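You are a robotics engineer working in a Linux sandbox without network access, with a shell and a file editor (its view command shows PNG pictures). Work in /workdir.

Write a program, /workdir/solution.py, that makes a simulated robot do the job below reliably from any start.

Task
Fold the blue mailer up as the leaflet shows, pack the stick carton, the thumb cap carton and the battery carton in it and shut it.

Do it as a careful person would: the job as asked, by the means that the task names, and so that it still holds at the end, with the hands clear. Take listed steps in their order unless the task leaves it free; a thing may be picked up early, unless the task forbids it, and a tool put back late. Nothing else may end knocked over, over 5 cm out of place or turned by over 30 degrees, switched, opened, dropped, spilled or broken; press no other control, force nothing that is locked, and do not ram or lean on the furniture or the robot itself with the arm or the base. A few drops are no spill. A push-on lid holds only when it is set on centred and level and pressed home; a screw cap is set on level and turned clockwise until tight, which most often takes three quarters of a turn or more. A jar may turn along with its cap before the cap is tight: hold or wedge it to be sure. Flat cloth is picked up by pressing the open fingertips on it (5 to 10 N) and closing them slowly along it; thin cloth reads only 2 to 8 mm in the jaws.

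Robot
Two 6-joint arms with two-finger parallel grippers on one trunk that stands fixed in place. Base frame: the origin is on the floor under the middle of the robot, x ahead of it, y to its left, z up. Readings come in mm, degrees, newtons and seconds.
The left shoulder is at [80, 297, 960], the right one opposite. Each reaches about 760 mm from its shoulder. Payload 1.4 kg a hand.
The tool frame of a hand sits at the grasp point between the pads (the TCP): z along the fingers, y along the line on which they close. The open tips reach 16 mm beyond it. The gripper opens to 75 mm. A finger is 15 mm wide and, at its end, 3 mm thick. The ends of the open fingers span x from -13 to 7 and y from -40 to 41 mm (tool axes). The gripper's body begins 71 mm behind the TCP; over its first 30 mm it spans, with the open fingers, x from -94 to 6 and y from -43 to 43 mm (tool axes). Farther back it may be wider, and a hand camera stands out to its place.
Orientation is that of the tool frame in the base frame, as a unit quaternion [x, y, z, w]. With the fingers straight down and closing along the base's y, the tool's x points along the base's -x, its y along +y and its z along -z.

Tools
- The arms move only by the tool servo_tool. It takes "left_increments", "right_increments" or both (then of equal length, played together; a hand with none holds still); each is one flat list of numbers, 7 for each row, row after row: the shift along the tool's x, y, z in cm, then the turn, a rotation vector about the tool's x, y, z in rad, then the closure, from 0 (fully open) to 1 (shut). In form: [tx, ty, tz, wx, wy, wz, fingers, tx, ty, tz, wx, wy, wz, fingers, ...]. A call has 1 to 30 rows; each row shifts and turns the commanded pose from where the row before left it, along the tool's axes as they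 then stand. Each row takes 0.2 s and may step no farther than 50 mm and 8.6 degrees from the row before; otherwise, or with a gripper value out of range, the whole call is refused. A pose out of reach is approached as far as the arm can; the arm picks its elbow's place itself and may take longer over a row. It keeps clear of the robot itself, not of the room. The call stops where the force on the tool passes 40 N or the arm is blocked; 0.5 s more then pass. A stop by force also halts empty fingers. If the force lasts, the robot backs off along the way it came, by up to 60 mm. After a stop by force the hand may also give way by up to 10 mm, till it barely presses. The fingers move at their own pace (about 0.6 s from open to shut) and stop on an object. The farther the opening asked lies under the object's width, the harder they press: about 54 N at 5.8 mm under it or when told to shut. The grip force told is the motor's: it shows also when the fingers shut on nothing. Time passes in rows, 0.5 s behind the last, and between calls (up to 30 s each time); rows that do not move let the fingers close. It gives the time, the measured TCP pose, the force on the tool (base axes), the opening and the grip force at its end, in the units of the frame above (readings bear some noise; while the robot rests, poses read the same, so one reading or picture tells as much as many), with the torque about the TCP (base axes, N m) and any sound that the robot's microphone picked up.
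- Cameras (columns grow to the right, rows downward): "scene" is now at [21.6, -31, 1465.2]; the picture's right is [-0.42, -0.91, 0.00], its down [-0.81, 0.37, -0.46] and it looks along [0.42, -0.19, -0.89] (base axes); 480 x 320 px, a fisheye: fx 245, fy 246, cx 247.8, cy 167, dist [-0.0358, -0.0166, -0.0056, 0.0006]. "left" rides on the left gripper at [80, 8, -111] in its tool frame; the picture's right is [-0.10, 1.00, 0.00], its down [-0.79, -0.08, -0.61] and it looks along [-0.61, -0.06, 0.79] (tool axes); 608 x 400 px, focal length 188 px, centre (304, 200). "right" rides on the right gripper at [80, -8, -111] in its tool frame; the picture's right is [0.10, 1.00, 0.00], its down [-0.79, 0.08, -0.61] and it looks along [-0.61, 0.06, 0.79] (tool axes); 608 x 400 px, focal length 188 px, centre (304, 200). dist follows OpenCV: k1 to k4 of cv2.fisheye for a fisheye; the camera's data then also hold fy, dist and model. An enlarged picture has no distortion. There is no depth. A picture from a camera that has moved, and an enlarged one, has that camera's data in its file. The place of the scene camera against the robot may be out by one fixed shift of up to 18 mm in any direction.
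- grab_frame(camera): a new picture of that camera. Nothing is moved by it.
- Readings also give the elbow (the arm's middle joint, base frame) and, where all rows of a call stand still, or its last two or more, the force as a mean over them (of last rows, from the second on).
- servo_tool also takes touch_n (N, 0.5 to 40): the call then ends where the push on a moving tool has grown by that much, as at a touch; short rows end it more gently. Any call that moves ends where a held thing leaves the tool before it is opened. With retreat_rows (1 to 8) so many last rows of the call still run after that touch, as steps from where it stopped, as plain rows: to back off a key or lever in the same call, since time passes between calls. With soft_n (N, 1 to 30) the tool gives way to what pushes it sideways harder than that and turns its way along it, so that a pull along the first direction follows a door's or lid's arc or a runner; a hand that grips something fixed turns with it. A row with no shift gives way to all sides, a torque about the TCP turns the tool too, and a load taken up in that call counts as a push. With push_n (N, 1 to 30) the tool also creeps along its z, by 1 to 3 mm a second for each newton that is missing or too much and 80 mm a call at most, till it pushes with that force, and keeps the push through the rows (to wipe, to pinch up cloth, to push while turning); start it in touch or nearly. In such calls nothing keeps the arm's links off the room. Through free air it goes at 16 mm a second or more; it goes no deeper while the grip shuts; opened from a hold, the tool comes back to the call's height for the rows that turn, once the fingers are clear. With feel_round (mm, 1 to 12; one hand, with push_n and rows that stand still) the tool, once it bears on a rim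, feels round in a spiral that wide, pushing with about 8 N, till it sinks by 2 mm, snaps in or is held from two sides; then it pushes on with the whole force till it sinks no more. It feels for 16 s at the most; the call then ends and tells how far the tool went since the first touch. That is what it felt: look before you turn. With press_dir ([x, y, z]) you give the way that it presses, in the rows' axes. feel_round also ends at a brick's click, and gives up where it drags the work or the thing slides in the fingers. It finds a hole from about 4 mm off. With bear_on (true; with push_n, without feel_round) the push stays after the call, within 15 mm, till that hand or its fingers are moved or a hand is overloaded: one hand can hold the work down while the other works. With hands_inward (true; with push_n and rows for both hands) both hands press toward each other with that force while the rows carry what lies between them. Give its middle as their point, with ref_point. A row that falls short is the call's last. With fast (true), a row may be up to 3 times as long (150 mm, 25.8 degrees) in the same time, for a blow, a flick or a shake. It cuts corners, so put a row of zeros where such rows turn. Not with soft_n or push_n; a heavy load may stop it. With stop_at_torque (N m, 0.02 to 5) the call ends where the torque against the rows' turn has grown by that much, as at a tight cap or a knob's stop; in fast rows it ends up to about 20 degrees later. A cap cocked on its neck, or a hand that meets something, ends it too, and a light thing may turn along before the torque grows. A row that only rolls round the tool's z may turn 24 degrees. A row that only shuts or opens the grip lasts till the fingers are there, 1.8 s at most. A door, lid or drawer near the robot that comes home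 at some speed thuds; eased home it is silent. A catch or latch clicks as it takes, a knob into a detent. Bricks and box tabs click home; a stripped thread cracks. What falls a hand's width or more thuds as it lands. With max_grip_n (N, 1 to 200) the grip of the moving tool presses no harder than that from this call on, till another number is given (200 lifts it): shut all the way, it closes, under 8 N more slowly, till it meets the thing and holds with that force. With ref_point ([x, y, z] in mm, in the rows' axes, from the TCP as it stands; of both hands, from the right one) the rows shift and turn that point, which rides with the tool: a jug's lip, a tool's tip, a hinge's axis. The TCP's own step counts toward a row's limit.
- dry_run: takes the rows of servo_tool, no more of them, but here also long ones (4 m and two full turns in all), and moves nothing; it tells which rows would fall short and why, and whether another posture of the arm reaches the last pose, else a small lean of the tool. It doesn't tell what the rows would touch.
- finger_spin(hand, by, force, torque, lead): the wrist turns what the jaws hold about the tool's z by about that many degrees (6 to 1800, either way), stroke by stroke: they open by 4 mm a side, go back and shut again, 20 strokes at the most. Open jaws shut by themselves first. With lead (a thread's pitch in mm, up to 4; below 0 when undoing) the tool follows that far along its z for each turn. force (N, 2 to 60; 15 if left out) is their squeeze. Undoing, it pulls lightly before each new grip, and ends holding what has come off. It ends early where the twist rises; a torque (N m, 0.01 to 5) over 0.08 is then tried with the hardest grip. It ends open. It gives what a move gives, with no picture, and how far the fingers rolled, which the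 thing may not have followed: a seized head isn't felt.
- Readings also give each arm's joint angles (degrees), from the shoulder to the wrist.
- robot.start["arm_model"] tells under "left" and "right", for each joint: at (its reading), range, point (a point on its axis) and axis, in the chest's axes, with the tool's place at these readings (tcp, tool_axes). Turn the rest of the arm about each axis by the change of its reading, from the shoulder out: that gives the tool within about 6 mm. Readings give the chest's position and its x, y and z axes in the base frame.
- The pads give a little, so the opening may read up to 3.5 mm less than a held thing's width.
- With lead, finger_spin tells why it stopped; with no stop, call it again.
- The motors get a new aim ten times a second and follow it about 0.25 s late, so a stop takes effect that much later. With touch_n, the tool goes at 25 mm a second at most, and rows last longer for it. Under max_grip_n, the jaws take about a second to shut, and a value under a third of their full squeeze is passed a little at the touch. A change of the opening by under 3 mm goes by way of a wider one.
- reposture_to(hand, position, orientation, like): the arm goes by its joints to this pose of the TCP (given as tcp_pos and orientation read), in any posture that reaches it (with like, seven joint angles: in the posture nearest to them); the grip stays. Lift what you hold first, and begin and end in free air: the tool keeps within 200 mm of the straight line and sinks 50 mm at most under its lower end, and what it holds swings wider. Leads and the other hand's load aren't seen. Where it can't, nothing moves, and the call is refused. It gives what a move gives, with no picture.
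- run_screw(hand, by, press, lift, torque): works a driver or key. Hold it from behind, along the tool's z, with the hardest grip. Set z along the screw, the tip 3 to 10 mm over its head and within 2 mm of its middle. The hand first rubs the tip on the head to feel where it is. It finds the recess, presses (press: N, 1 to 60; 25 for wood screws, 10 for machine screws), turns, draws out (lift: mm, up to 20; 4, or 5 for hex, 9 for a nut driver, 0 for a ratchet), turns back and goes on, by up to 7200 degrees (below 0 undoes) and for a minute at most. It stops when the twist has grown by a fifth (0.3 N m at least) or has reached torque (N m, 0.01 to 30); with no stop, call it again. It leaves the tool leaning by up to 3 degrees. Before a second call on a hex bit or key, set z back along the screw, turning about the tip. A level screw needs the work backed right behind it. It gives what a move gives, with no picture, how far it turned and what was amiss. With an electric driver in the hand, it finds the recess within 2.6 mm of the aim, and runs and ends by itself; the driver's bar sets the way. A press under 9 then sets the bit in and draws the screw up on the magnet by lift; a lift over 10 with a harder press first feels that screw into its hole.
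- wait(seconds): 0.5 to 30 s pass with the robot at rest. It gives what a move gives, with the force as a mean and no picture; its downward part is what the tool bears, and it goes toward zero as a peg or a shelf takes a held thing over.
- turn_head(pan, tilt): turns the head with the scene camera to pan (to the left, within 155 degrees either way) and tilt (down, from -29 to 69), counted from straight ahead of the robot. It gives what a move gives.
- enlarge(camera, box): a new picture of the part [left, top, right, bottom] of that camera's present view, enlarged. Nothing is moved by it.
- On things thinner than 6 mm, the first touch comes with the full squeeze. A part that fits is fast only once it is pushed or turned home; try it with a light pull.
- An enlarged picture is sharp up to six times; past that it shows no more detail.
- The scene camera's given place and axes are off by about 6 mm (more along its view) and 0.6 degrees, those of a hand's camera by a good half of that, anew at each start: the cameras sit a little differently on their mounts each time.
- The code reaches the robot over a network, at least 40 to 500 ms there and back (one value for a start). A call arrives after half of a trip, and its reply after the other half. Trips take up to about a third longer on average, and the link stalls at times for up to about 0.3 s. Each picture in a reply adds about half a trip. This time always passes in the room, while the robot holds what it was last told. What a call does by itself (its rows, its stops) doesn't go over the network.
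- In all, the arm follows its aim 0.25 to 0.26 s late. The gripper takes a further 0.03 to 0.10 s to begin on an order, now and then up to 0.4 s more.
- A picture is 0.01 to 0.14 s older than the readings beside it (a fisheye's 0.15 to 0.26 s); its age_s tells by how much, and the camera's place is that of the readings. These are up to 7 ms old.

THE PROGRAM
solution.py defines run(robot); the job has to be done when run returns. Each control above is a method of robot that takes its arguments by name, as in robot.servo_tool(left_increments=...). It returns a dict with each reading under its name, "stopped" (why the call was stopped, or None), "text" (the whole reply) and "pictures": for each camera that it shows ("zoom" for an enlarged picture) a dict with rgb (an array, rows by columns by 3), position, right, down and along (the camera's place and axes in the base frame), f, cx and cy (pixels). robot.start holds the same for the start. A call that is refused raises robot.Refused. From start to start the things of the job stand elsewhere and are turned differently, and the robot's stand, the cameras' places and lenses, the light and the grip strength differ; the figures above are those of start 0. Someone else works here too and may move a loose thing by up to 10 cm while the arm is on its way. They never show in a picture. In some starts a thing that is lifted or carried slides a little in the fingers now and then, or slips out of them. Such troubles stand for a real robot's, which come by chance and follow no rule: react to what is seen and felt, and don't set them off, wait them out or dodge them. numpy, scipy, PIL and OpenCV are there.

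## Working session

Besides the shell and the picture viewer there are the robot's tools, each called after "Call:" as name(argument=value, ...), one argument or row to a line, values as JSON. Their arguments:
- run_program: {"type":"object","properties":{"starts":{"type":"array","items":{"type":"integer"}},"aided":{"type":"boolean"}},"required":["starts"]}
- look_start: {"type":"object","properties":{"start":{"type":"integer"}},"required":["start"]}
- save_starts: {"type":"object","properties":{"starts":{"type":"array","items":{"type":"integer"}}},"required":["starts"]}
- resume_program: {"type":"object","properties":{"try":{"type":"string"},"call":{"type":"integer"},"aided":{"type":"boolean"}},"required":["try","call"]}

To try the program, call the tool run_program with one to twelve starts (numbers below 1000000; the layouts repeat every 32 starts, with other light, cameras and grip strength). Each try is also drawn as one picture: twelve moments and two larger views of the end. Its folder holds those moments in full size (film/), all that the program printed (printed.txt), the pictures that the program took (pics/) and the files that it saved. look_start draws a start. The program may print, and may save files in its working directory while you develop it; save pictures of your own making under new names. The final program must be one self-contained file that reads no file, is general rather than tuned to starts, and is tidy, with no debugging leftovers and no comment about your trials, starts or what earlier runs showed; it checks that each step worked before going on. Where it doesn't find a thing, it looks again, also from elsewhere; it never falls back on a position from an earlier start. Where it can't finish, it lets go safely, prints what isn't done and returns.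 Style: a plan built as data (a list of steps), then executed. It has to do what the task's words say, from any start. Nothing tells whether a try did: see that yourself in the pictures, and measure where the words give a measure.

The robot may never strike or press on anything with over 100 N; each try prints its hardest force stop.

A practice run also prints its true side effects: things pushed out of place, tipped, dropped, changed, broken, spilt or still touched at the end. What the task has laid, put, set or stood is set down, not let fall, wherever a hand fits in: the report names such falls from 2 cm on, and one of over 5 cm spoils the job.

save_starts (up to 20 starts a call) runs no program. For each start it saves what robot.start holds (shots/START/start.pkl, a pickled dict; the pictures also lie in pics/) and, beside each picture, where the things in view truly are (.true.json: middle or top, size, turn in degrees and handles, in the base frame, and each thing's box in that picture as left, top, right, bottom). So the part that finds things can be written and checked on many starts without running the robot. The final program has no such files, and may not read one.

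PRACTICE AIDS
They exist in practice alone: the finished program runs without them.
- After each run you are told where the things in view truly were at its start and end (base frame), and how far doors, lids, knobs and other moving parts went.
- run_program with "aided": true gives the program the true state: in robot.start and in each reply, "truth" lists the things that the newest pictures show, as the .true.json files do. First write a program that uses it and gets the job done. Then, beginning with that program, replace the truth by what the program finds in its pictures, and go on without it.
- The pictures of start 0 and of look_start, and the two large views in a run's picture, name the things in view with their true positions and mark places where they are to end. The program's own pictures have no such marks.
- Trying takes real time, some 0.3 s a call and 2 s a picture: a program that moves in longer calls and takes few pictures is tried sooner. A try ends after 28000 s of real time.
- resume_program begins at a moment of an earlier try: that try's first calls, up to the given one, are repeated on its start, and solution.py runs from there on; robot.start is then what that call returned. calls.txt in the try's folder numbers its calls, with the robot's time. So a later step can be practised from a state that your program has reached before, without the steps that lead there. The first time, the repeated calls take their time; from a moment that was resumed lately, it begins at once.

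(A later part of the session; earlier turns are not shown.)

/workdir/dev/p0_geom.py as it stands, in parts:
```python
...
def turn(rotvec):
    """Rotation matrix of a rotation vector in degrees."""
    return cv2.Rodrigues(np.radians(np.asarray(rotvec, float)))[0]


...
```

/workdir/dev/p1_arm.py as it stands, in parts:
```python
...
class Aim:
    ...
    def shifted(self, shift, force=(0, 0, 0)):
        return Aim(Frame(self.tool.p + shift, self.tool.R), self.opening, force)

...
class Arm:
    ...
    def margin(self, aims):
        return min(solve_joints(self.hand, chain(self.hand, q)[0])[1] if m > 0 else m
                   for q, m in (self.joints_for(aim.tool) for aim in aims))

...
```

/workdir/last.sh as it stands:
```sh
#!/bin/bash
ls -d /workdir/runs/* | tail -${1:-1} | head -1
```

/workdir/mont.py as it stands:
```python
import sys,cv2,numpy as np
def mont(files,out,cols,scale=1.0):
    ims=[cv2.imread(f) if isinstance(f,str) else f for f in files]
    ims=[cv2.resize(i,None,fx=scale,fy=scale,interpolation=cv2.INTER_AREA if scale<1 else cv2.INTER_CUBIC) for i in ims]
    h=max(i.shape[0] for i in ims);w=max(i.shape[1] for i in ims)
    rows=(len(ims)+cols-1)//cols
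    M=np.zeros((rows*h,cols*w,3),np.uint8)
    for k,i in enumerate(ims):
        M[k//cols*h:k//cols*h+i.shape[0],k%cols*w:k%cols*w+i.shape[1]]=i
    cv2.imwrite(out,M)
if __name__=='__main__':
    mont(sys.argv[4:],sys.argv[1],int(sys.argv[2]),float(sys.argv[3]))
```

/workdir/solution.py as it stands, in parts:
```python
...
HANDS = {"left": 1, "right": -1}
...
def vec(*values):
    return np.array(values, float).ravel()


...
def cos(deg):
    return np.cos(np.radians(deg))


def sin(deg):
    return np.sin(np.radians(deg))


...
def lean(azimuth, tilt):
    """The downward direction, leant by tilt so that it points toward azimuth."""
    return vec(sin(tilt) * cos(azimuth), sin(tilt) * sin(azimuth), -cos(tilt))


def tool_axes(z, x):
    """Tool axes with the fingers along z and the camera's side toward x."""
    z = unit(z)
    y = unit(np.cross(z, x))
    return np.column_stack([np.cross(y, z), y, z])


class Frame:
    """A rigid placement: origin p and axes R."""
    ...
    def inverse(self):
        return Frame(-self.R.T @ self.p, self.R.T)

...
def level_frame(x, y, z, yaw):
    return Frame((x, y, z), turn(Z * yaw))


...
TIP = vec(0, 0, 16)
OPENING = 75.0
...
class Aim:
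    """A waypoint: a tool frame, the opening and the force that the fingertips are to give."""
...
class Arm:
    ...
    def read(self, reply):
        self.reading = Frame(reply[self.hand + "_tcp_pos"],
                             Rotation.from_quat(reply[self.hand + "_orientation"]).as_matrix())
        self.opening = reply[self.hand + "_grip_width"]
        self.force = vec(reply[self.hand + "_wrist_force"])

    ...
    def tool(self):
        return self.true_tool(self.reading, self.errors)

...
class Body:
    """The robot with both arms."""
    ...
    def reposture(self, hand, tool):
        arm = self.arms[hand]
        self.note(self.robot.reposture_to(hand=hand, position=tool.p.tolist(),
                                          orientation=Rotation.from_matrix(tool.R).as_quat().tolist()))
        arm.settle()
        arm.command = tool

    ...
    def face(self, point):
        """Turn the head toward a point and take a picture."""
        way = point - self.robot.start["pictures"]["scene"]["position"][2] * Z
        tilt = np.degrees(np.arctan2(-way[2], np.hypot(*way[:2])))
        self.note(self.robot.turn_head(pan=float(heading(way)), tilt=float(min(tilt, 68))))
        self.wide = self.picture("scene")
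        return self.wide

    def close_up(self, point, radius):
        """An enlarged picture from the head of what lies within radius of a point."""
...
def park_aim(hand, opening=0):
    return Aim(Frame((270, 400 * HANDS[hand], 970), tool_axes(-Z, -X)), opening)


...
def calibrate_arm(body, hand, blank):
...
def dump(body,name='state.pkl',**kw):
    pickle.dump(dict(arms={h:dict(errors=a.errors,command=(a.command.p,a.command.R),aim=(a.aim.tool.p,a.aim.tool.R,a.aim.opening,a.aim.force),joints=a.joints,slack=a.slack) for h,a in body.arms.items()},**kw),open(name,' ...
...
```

Call:
run_program(
  starts=[11],
  aided=true,
)

```text
start 11: the program ran to its end; ended at 76 s after 34 calls; force stops 0; side effects: none; picture: runs/013_start11/film.png
truly, at the start (base frame, mm): blue mailer middle [407.0, 59.0, 741.0], turned -83.0 degrees; stick carton middle [381.0, -243.0, 748.0], turned 163.0 degrees; blue mailer inside top [411.0, 59.0, 743.0], turned -83.0 degrees; thumb cap carton middle [583.0, -174.0, 748.0], turned 2.0 degrees; battery carton middle [354.0, -139.0, 748.0], turned -106.0 degrees; blue mailer front wall middle [321.0, 48.0, 741.0], turned to 0.0 degrees (shut 90.0, open 0.0); blue mailer right front ear middle [336.0, -59.0, 741.0], turned to -0.0 degrees (shut 90.0, open 0.0); blue mailer left front ear middle [308.0, 155.0, 741.0], turned to -0.0 degrees (shut 90.0, open 0.0); blue mailer right inner wall middle [432.0, -140.0, 741.0], turned to -0.0 degrees (shut 90.0, open 0.0); blue mailer right wall top middle [428.0, -103.0, 741.0], turned to -0.0 degrees (shut 90.0, open 0.0); blue mailer right outer wall middle [423.0, -64.0, 741.0], turned to -0.0 degrees (shut 90.0, open 0.0); blue mailer left outer wall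 middle [391.0, 182.0, 741.0], turned to -0.0 degrees (shut 90.0, open 0.0); blue mailer left wall top middle [386.0, 220.0, 741.0], turned to -0.0 degrees (shut 90.0, open 0.0); blue mailer back wall middle [493.0, 70.0, 741.0], turned to -0.0 degrees (shut 90.0, open 0.0); blue mailer right back ear middle [505.0, -37.0, 741.0], turned to 0.0 degrees (shut 90.0, open 0.0); blue mailer left inner wall middle [381.0, 258.0, 741.0], turned to -0.0 degrees (shut 90.0, open 0.0)
truly, at the end (base frame, mm): blue mailer middle [407.0, 59.0, 741.0], turned -83.0 degrees; stick carton middle [381.0, -243.0, 748.0], turned 163.0 degrees; blue mailer inside top [411.0, 59.0, 743.0], turned -83.0 degrees; thumb cap carton middle [583.0, -174.0, 748.0], turned 2.0 degrees; battery carton middle [354.0, -139.0, 748.0], turned -106.0 degrees; yellow lead middle [401.0, 374.0, 743.0]; black lead middle [401.0, 468.0, 743.0]; blue mailer left inner wall middle [381.0, 258.0, 741.0], turned to -0.0 degrees (shut 90.0, open 0.0); yellow plug middle [473.0, 397.0, 746.0], turned -90.0 degrees; black plug middle [470.0, 445.0, 746.0], turned -90.0 degrees; yellow plug middle [473.0, 351.0, 746.0], turned -90.0 degrees; blue mailer left wall top middle [386.0, 220.0, 741.0], turned to -0.0 degrees (shut 90.0, open 0.0); blue mailer left front ear middle [308.0, 155.0, 741.0], turned to -0.0 degrees (shut 90.0, open 0.0); blue mailer left outer wall middle [391.0, 182.0, 741.0], turned to -0.0 degrees (shut 90.0, open 0.0); blue mailer left back ear middle [478.0, 177.0, 741.0], turned to 0.0 degrees (shut 90.0, open 0.0); blue mailer right inner wall middle [432.0, -140.0, 741.0], turned to -0.0 degrees (shut 90.0, open 0.0)
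truly, parts that move: blue mailer front wall turns from 90 (shut) to 0 (open) degrees: 0 at the start, 0 to 0 on the way, 0 at the end; blue mailer right front ear turns from 90 (shut) to 0 (open) degrees: -0 at the start, -0 to -0 on the way, -0 at the end; blue mailer left front ear turns from 90 (shut) to 0 (open) degrees: -0 at the start, -0 to -0 on the way, -0 at the end; blue mailer right inner wall turns from 90 (shut) to 0 (open) degrees: -0 at the start, -0 to -0 on the way, -0 at the end; blue mailer right wall top turns from 90 (shut) to 0 (open) degrees: -0 at the start, -0 to -0 on the way, -0 at the end; blue mailer right outer wall turns from 90 (shut) to 0 (open) degrees: -0 at the start, -0 to -0 on the way, -0 at the end; blue mailer left outer wall turns from 90 (shut) to 0 (open) degrees: -0 at the start, -0 to -0 on the way, -0 at the end; blue mailer left wall top turns from 90 (shut) to 0 (open) degrees: -0 at the start, -0 to -0 on the way, -0 at the end
left 7 [-0.1  0.8 -3.1  0.4 -0.8  0.  -0.  -2.   1.3 -1.5 -0.9 -1.   2.3  1.6  1.1 -0.   0.1  0. ]
right 7 [ 9.   7.9 -8.3 -0.5 -0.5  0.   0.  -2.8  1.   2.1  1.8 -3.9  5.3  3.1  2.3  0.1 -0.2 -0.1]
```

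```bash
cd /workdir; cat > dev/dbg.py <<'E'
import pickle,base64
np.set_printoptions(precision=1,suppress=True,linewidth=170)
def true_blank(truth):
    t=[t for t in truth if t['name']=='blue mailer'][0]
    return level_frame(*t['centre'][:2],740,t['yaw'])
def short(n): return ''.join(w[0] for w in n.split()[2:]).upper()+('id' if n.endswith('lid') else '')
def angles(truth,all=False):
    o=[];m=''
    for t in truth or []:
        if t['name']=='blue mailer': m=f"M({t['centre'][0]:.0f},{t['centre'][1]:.0f},{t['centre'][2]:.0f}) {t['yaw']:.0f} t{t['tilt']:.0f} "
        if 'now' in t and (all or abs(t['now'])>.5): o.append(short(t['name'])+f"={t['now']:.0f}")
    return m+' '.join(sorted(o))
def pack(o):
    if isinstance(o,dict): return {k:pack(v) for k,v in o.items()}
    if isinstance(o,(list,tuple)): return type(o)(pack(v) for v in o)
    if type(o).__name__ in globals() and hasattr(o,'__dict__'): return {'@':type(o).__name__,**{k:pack(v) for k,v in vars(o).items() if k not in('robot','reply')}}
    return o
def unpack(o):
    if isinstance(o,dict):
        d={k:unpack(v) for k,v in o.items() if k!='@'}
        if '@' in o: x=object.__new__(globals()[o['@']]); x.__dict__.update(d); return x
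        return d
    if isinstance(o,(list,tuple)): return type(o)(unpack(v) for v in o)
    return o
class Spy:
    def __init__(s,r): s.r=r; s.start=r.start; s.truth=r.start.get('truth'); s.n=0
    def __getattr__(s,k):
        def f(**kw):
            s.n+=1; r=getattr(s.r,k)(**kw); s.truth=r.get('truth',s.truth); return r
        return f
STATE=None
def begin(robot,make):
    global SPY
    SPY=Spy(robot)
    if STATE is None: return make(SPY)
    d=pickle.loads(base64.b64decode(STATE)); j=unpack(d['job']); SPY.n=d['n']
    b=getattr(j,'body',j); b.robot=SPY; b.reply=robot.start; j.at_step=d['name']
    return j
def mark(j,name):
    pickle.dump(dict(job=pack(j),n=SPY.n,name=name),open(f'st_{name}.pkl','wb')); print(f'## {name} call {SPY.n}',angles(SPY.truth))
def stat(j,tag,h=None,off=TIP):
    s=''
    if h:
        a=j.body.arms[h]; I=j.box.inverse()
        s=f"tip{I(a.tool(off))} aim{I(a.aim.tool(off))} F{I.R@a.force} w{a.opening:.0f}"
    print(tag,s,angles(SPY.truth))
def shot(j,p=(0,0,40),r=190): j.body.close_up(j.box(p),r)
E
cat > mk.sh <<'E'
#!/bin/bash
# mk.sh experiment.py [run_dir state_name]
cd /workdir; cat dev/p[0-9]* dev/dbg.py $1 > solution.py
if [ -n "$2" ]; then python3 - "$2" "$3" <<'P'
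import sys,base64,pickle,glob
d=sorted(glob.glob(f'runs/{sys.argv[1]}*'))[-1]
b=open(f'{d}/st_{sys.argv[2]}.pkl','rb').read()
open('solution.py','a').write(f"\nSTATE={base64.b64encode(b)!r}\n"); print('resume',d,'call',pickle.loads(b)['n'])
P
fi
python3 -m py_compile solution.py
E
cat > dev/p4_job.py <<'E'
# --------------------------------------------------------------------- job

class Job:
    """What is known of the mailer, and the moves that are made on it (in the mailer's own axes)."""

    def __init__(self, robot):
        self.body = Body(robot)
        self.box = None

    def aim(self, point, R, opening=0, force=(0, 0, 0), touch=TIP):
        """The waypoint that puts the tool's point touch at a point of the mailer."""
        return Aim(self.box @ Frame(point, R) @ Frame(-vec(touch)), opening, self.box.R @ vec(force))

    def move(self, step=30, **ways):
        return self.body.move(step=step, **ways)


def lower_pad(R, opening=OPENING):
    """The tip of the pad that hangs lower, in the tool's axes."""
    return vec(0, -np.sign(R[2, 1]) * opening / 2, 16)


E
cat > dev/x1.py <<'E'
def run(robot):
    j=begin(robot,Job); b=j.body
    if STATE is None:
        j.box=true_blank(robot.start['truth'])
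        for h in HANDS: b.reposture(h,park_aim(h).tool)
        for h in HANDS: calibrate_arm(b,h,j.box)
        b.face(j.box.p); mark(j,'cal')
    RL=tool_axes(lean(0,20),-Y)
    j.move(left=[j.aim((-70,0,60),RL),j.aim((-70,0,10),RL),j.aim((-70,0,3),RL,0,(0,0,-3)),j.aim((-70,0,3),RL,0,(0,0,-15))]); stat(j,'hold','left')
    def T(x,z,t=10,F=(0,0,0),g=75):
        R=tool_axes(lean(180,t),-Y); return j.aim((x,y,z),R,g,F,lower_pad(R,g))
    off=lower_pad(tool_axes(lean(180,10),-Y))
    for y,h,L,r in ((80,85,47,36),(25,88,147,55)):
        e=h+L
        j.move(right=[T(e+8,90),T(e+8,15),T(e+8,0,F=(0,0,-2)),T(e+8,0,F=(0,0,-2))]); stat(j,'down','right',off)
        j.move(right=[T(e,0,F=(-1,0,-2)),T(e,0,F=(-6,0,-2)),T(e,0,F=(-6,0,-2))],step=5); stat(j,'in','right',off)
        j.move(right=[T(h+np.sqrt(L*L-z*z),z,F=(-5,0,0)) for z in range(0,26,5)]); stat(j,'up','right',off)
        j.move(right=[T(e-12,20,25),T(e-16,20,40)]); stat(j,'up','right',off)
        if L>100:
            j.move(right=[T(e-40,25,40),T(e-60,25,40)]); stat(j,'under')
        arc=lambda a:T(h+r*cos(a)+2*sin(a),1.5+r*sin(a)-2*cos(a),40)
        for top in (60,90,120,150,170):
            if L>100 and top==170: break
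            j.move(right=[arc(a) for a in range(40,top+1,10)]+[arc(top)]*2); stat(j,f'to {top}')
            if top==90: shot(j)
            j.move(right=[arc(a) for a in range(top,10,-10)]); stat(j,'   back')
        b.robot.wait(seconds=5); stat(j,'   wait')
        b.robot.wait(seconds=30); stat(j,'   wait')
        j.move(right=[T(e+20,20,30),T(e+30,100,30)]); stat(j,'   away')
        shot(j)
E
./mk.sh dev/x1.py; cat > zs.sh <<'E'
#!/bin/bash
cd /workdir; python3 mont.py m.png ${1:-4} ${2:-0.9} $(ls $(./last.sh)/pics/*zoom*.png | tail -${3:-12})
E
chmod +x zs.sh
```

```text
(no output)
```

Call:
run_program(
  starts=[11],
  aided=true,
)

```text
start 11: the program ran to its end; ended at 224 s after 72 calls; force stops 0; side effects: spares box is still touched; picture: runs/014_start11/film.png
truly, at the start (base frame, mm): blue mailer middle [407.0, 59.0, 741.0], turned -83.0 degrees; stick carton middle [381.0, -243.0, 748.0], turned 163.0 degrees; blue mailer inside top [411.0, 59.0, 743.0], turned -83.0 degrees; thumb cap carton middle [583.0, -174.0, 748.0], turned 2.0 degrees; battery carton middle [354.0, -139.0, 748.0], turned -106.0 degrees; blue mailer front wall middle [321.0, 48.0, 741.0], turned to 0.0 degrees (shut 90.0, open 0.0); blue mailer right front ear middle [336.0, -59.0, 741.0], turned to -0.0 degrees (shut 90.0, open 0.0); blue mailer left front ear middle [308.0, 155.0, 741.0], turned to -0.0 degrees (shut 90.0, open 0.0); blue mailer right inner wall middle [432.0, -140.0, 741.0], turned to -0.0 degrees (shut 90.0, open 0.0); blue mailer right wall top middle [428.0, -103.0, 741.0], turned to -0.0 degrees (shut 90.0, open 0.0); blue mailer right outer wall middle [423.0, -64.0, 741.0], turned to -0.0 degrees (shut 90.0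, open 0.0); blue mailer left outer wall middle [391.0, 182.0, 741.0], turned to -0.0 degrees (shut 90.0, open 0.0); blue mailer left wall top middle [386.0, 220.0, 741.0], turned to -0.0 degrees (shut 90.0, open 0.0); blue mailer back wall middle [493.0, 70.0, 741.0], turned to -0.0 degrees (shut 90.0, open 0.0); blue mailer right back ear middle [505.0, -37.0, 741.0], turned to 0.0 degrees (shut 90.0, open 0.0); blue mailer left inner wall middle [381.0, 258.0, 741.0], turned to -0.0 degrees (shut 90.0, open 0.0)
truly, at the end (base frame, mm): blue mailer middle [407.0, 59.0, 741.0], turned -83.0 degrees; stick carton middle [381.0, -243.0, 748.0], turned 163.0 degrees; blue mailer inside top [411.0, 59.0, 743.0], turned -83.0 degrees; thumb cap carton middle [583.0, -174.0, 748.0], turned 2.0 degrees; battery carton middle [354.0, -139.0, 748.0], turned -106.0 degrees; blue mailer left outer wall middle [391.0, 182.0, 742.0], turned to 0.1 degrees (shut 90.0, open 0.0); blue mailer left wall top middle [386.0, 220.0, 742.0], turned to -0.0 degrees (shut 90.0, open 0.0); blue mailer left front ear middle [308.0, 154.0, 742.0], turned to 0.0 degrees (shut 90.0, open 0.0); blue mailer left back ear middle [478.0, 177.0, 742.0], turned to 0.0 degrees (shut 90.0, open 0.0); blue mailer front wall middle [321.0, 47.0, 742.0], turned to 0.0 degrees (shut 90.0, open 0.0); blue mailer back wall middle [494.0, 70.0, 741.0], turned to 0.0 degrees (shut 90.0, open 0.0); blue mailer left inner wall middle [381.0, 258.0, 742.0], turned to -0.0 degrees (shut 90.0, open 0.0); blue mailer right inner wall middle [433.0, -140.0, 742.0], turned to 0.7 degrees (shut 90.0, open 0.0); blue mailer right wall top middle [428.0, -103.0, 742.0], turned to 0.6 degrees (shut 90.0, open 0.0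); blue mailer right outer wall middle [423.0, -64.0, 741.0], turned to -0.0 degrees (shut 90.0, open 0.0); blue mailer left lid wing middle [564.0, 183.0, 741.0], turned to 0.0 degrees (shut 90.0, open 0.0)
truly, parts that move: blue mailer front wall turns from 90 (shut) to 0 (open) degrees: 0 at the start, 0 to 0 on the way, 0 at the end; blue mailer right front ear turns from 90 (shut) to 0 (open) degrees: -0 at the start, -0 to -0 on the way, -0 at the end; blue mailer left front ear turns from 90 (shut) to 0 (open) degrees: -0 at the start, -0 to -0 on the way, 0 at the end; blue mailer right inner wall turns from 90 (shut) to 0 (open) degrees: -0 at the start, -0 to 5 on the way, 0.7 at the end; blue mailer right wall top turns from 90 (shut) to 0 (open) degrees: -0 at the start, -0 to 5.2 on the way, 0.6 at the end; blue mailer right outer wall turns from 90 (shut) to 0 (open) degrees: -0 at the start, -0 to 2.8 on the way, -0 at the end; blue mailer left outer wall turns from 90 (shut) to 0 (open) degrees: -0 at the start, -0 to 0.1 on the way, 0.1 at the end; blue mailer left wall top turns from 90 (shut) to 0 (open) degrees: -0 at the start, -0 to -0 on the way, -0 at the end
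## cal call 34 M(407,59,741) -83 t0 
hold tip[-72.2  -2.5   1.9] aim[-70.   0.   3.] F[-1.4  0.4 17.6] w0 M(407,59,741) -83 t0 
down tip[144.1  64.6   2.1] aim[140.  80.   0.] F[ 0.7 -1.1  6.4] w75 M(407,59,741) -83 t0 
in tip[125.9  67.6   3. ] aim[132.  80.   0.] F[3.5 4.9 2.8] w75 M(407,59,741) -83 t0 
up tip[97.  69.  26.2] aim[124.8  80.   25. ] F[ 1.7 -4.6 -0.2] w75 M(407,59,741) -83 t0 
up tip[118.4  72.6  10.5] aim[116.  80.  20.] F[-0.6  7.4 -2.5] w75 M(407,59,741) -83 t0 
to 60  M(407,59,741) -83 t0 
   back  M(407,59,741) -83 t0 
to 90  M(407,59,741) -83 t0 
   back  M(407,59,741) -83 t0 
to 120  M(407,59,741) -83 t0 
   back  M(407,59,741) -83 t0 
to 150  M(407,59,741) -83 t0 
   back  M(407,59,741) -83 t0 
to 170  M(407,59,741) -83 t0 
   back  M(407,59,741) -83 t0 
   wait  M(407,59,741) -83 t0 
   wait  M(407,59,741) -83 t0 
   away  M(407,59,741) -83 t0 
down tip[244.5  21.9   1.5] aim[243.  25.   0.] F[-0.6  0.6  6.9] w75 M(407,59,741) -83 t0 
in tip[231.5  21.7   1.7] aim[235.  25.   0.] F[ 6.2 -3.2  3.1] w75 M(407,59,741) -83 t0 
up tip[230.1  21.6  23.3] aim[232.9  25.   25. ] F[ 4.5 -0.3 -1.1] w75 M(407,59,741) -83 t0 RIW=5 ROW=3 RWT=5
up tip[219.6  23.6  20. ] aim[219.  25.  20.] F[-0.2 -3.3  1.6] w75 M(407,59,741) -83 t0 RIW=1 RWT=1
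under  M(407,59,741) -83 t0 RIW=1 RWT=1
to 60  M(407,59,741) -83 t0 RIW=1 RWT=1
   back  M(407,59,741) -83 t0 RIW=1 RWT=1
to 90  M(407,59,741) -83 t0 RWT=1
   back  M(407,59,741) -83 t0 RIW=1 RWT=1
to 120  M(407,59,741) -83 t0 RWT=1
   back  M(407,59,741) -83 t0 RIW=1 RWT=1
to 150  M(407,59,741) -83 t0 RWT=1
   back  M(407,59,741) -83 t0 RIW=1 RWT=1
   wait  M(407,59,741) -83 t0 RIW=1 RWT=1
   wait  M(407,59,741) -83 t0 RIW=1 RWT=1
   away  M(407,59,741) -83 t0 RIW=1 RWT=1
```

```bash
cd /workdir; cat > dev/x1.py <<'E'
def best(j,hand,make,options,good=18):
    sc=[(min(good,j.body.arms[hand].margin(make(*o[1:])))-o[0],o) for o in options]
    s,o=max(sc,key=lambda t:t[0]); print('   choose',o,round(s+o[0],1)); return o[1:]
def padR(az,tilt,side,swing):
    z=lean(az,tilt); R=tool_axes(z,turn(Z*(az+90*side))@X); return R@turn(Y*swing)
def test(j,hand,hinge,az,L,r,tops,chain=False):
    hinge=vec(hinge,1.5); d=lean(az,90)
    def T(R,a,r,Fr=0,Fz=0,g=75):
        u=-d*cos(a)+Z*sin(a); n=-d*sin(a)-Z*cos(a)
        return j.aim(hinge+r*u+1.5*n,R,g,-Fr*u-Fz*Z,lower_pad(R,g))
    def mk(side,swing):
        R=padR(az,10,side,swing); return [T(R,0,L+8),T(R,45,L),T(R,90,r)]
    side,swing=best(j,hand,mk,[(abs(s)*.2,sd,s) for sd in (1,-1) for s in range(-30,31,10)])
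    R=padR(az,10,side,swing); off=lower_pad(R); mv=lambda w,**k:j.move(**{hand:w},**k)
    a=T(R,0,L+8)
    mv(j.body.swing(hand,a.shifted(Z*90))+[a.shifted(Z*15),T(R,0,L+8,0,1.5),T(R,0,L+8,0,1.5)]); stat(j,'down',hand,off)
    mv([T(R,0,L,1,1.5),T(R,0,L,6,1.5),T(R,0,L,6,1.5)],step=5); stat(j,'in',hand,off)
    for a0 in (0,20,40):
        k=.5 if chain else 1
        mv([T(R,k*a,L,5) for a in range(a0+4,a0+21,4)]); stat(j,f'up {a0+20}',hand,off)
    R=padR(az,35,side,swing)
    mv([T(R,60*k,r)],step=10); stat(j,'under',hand,off)
    for top in tops:
        mv([T(R,a,r) for a in range(40,top+1,10)]+[T(R,top,r)]*2); stat(j,f'to {top}')
        if top==90: shot(j)
        mv([T(R,a,r) for a in range(top,10,-10)]); stat(j,'   back')
    j.body.robot.wait(seconds=20); stat(j,'   wait')
    mv([T(R,15,L+15),T(R,15,L+15).shifted(Z*120)]); stat(j,'   away')
    shot(j)
def run(robot):
    j=begin(robot,Job); b=j.body
    RL=tool_axes(lean(30,25),-Y)
    j.move(left=[j.aim((-70,20,60),RL),j.aim((-70,20,10),RL),j.aim((-70,20,3),RL,0,(0,0,-3)),j.aim((-70,20,3),RL,0,(0,0,-15))]); stat(j,'hold','left')
    test(j,'right',(85,80),180,47,36,(90,120,150,170))
    test(j,'right',(88,25),180,147,55,(60,90,120,150),True)
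E
./mk.sh dev/x1.py 014 cal
```

```text
resume runs/014_start11 call 34
```

Call:
resume_program(
  try="runs/014_start11",
  call=34,
  aided=true,
)

```text
start 11: the program crashed; ended at 80 s after 1 calls; force stops 0; side effects: spares box is still touched; picture: runs/015_start11/film.png
truly, at the start (base frame, mm): blue mailer middle [407.0, 59.0, 741.0], turned -83.0 degrees; stick carton middle [381.0, -243.0, 748.0], turned 163.0 degrees; blue mailer inside top [411.0, 59.0, 743.0], turned -83.0 degrees; thumb cap carton middle [583.0, -174.0, 748.0], turned 2.0 degrees; battery carton middle [354.0, -139.0, 748.0], turned -106.0 degrees; blue mailer front wall middle [321.0, 48.0, 741.0], turned to 0.0 degrees (shut 90.0, open 0.0); blue mailer right front ear middle [336.0, -59.0, 741.0], turned to -0.0 degrees (shut 90.0, open 0.0); blue mailer left front ear middle [308.0, 155.0, 741.0], turned to -0.0 degrees (shut 90.0, open 0.0); blue mailer right inner wall middle [432.0, -140.0, 741.0], turned to -0.0 degrees (shut 90.0, open 0.0); blue mailer right wall top middle [428.0, -103.0, 741.0], turned to -0.0 degrees (shut 90.0, open 0.0); blue mailer right outer wall middle [423.0, -64.0, 741.0], turned to -0.0 degrees (shut 90.0, open 0.0); blue mailer left outer wall middle [391.0, 182.0, 741.0], turned to -0.0 degrees (shut 90.0, open 0.0); blue mailer left wall top middle [386.0, 220.0, 741.0], turned to -0.0 degrees (shut 90.0, open 0.0); blue mailer back wall middle [493.0, 70.0, 741.0], turned to -0.0 degrees (shut 90.0, open 0.0); blue mailer right back ear middle [505.0, -37.0, 741.0], turned to 0.0 degrees (shut 90.0, open 0.0); blue mailer left inner wall middle [381.0, 258.0, 741.0], turned to -0.0 degrees (shut 90.0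, open 0.0)
truly, at the end (base frame, mm): blue mailer middle [407.0, 59.0, 741.0], turned -83.0 degrees; stick carton middle [381.0, -243.0, 748.0], turned 163.0 degrees; blue mailer inside top [411.0, 59.0, 743.0], turned -83.0 degrees; thumb cap carton middle [583.0, -174.0, 748.0], turned 2.0 degrees; battery carton middle [354.0, -139.0, 748.0], turned -106.0 degrees; blue mailer left outer wall middle [391.0, 182.0, 741.0], turned to 0.0 degrees (shut 90.0, open 0.0); blue mailer left back ear middle [478.0, 177.0, 741.0], turned to 0.0 degrees (shut 90.0, open 0.0); blue mailer left wall top middle [386.0, 220.0, 742.0], turned to -0.0 degrees (shut 90.0, open 0.0); blue mailer left front ear middle [308.0, 155.0, 741.0], turned to 0.0 degrees (shut 90.0, open 0.0); blue mailer back wall middle [493.0, 70.0, 741.0], turned to 0.0 degrees (shut 90.0, open 0.0); blue mailer left inner wall middle [381.0, 258.0, 742.0], turned to -0.0 degrees (shut 90.0, open 0.0); blue mailer front wall middle [321.0, 48.0, 742.0], turned to 0.0 degrees (shut 90.0, open 0.0); blue mailer left lid wing middle [564.0, 183.0, 742.0], turned to 0.0 degrees (shut 90.0, open 0.0); blue mailer lid middle [578.0, 81.0, 742.0], turned to -0.0 degrees (shut 90.0, open 0.0); blue mailer right back ear middle [505.0, -37.0, 742.0], turned to -0.0 degrees (shut 90.0, open 0.0); blue mailer right outer wall middle [423.0, -64.0, 742.0], turned to -0.0 degrees (shut 90.0, open 0.0)
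truly, parts that move: blue mailer front wall turns from 90 (shut) to 0 (open) degrees: 0 at the start, 0 to 0 on the way, 0 at the end; blue mailer right front ear turns from 90 (shut) to 0 (open) degrees: -0 at the start, -0 to -0 on the way, -0 at the end; blue mailer left front ear turns from 90 (shut) to 0 (open) degrees: -0 at the start, -0 to -0 on the way, 0 at the end; blue mailer right inner wall turns from 90 (shut) to 0 (open) degrees: -0 at the start, -0 to -0 on the way, -0 at the end; blue mailer right wall top turns from 90 (shut) to 0 (open) degrees: -0 at the start, -0 to -0 on the way, -0 at the end; blue mailer right outer wall turns from 90 (shut) to 0 (open) degrees: -0 at the start, -0 to -0 on the way, -0 at the end; blue mailer left outer wall turns from 90 (shut) to 0 (open) degrees: -0 at the start, -0 to -0 on the way, 0 at the end; blue mailer left wall top turns from 90 (shut) to 0 (open) degrees: -0 at the start, -0 to -0 on the way, -0 at the end
hold tip[-72.7  16.4   2.6] aim[-70.  20.   3.] F[-1.8 -0.4 19.4] w0 M(407,59,741) -83 t0 
Traceback (most recent call last):
  File "solution.py", line 582, in run
    test(j,'right',(85,80),180,47,36,(90,120,150,170))
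    ~~~~^^^^^^^^^^^^^^^^^^^^^^^^^^^^^^^^^^^^^^^^^^^^^^
  File "solution.py", line 555, in test
    hinge=vec(hinge,1.5); d=lean(az,90)
  File "solution.py", line 17, in vec
    return np.array(values, float).ravel()
           ~~~~~~~~^^^^^^^^^^^^^^^
ValueError: setting an array element with a sequence. The requested array has an inhomogeneous shape after 1 dimensions. The detected shape was (2,) + inhomogeneous part.
```

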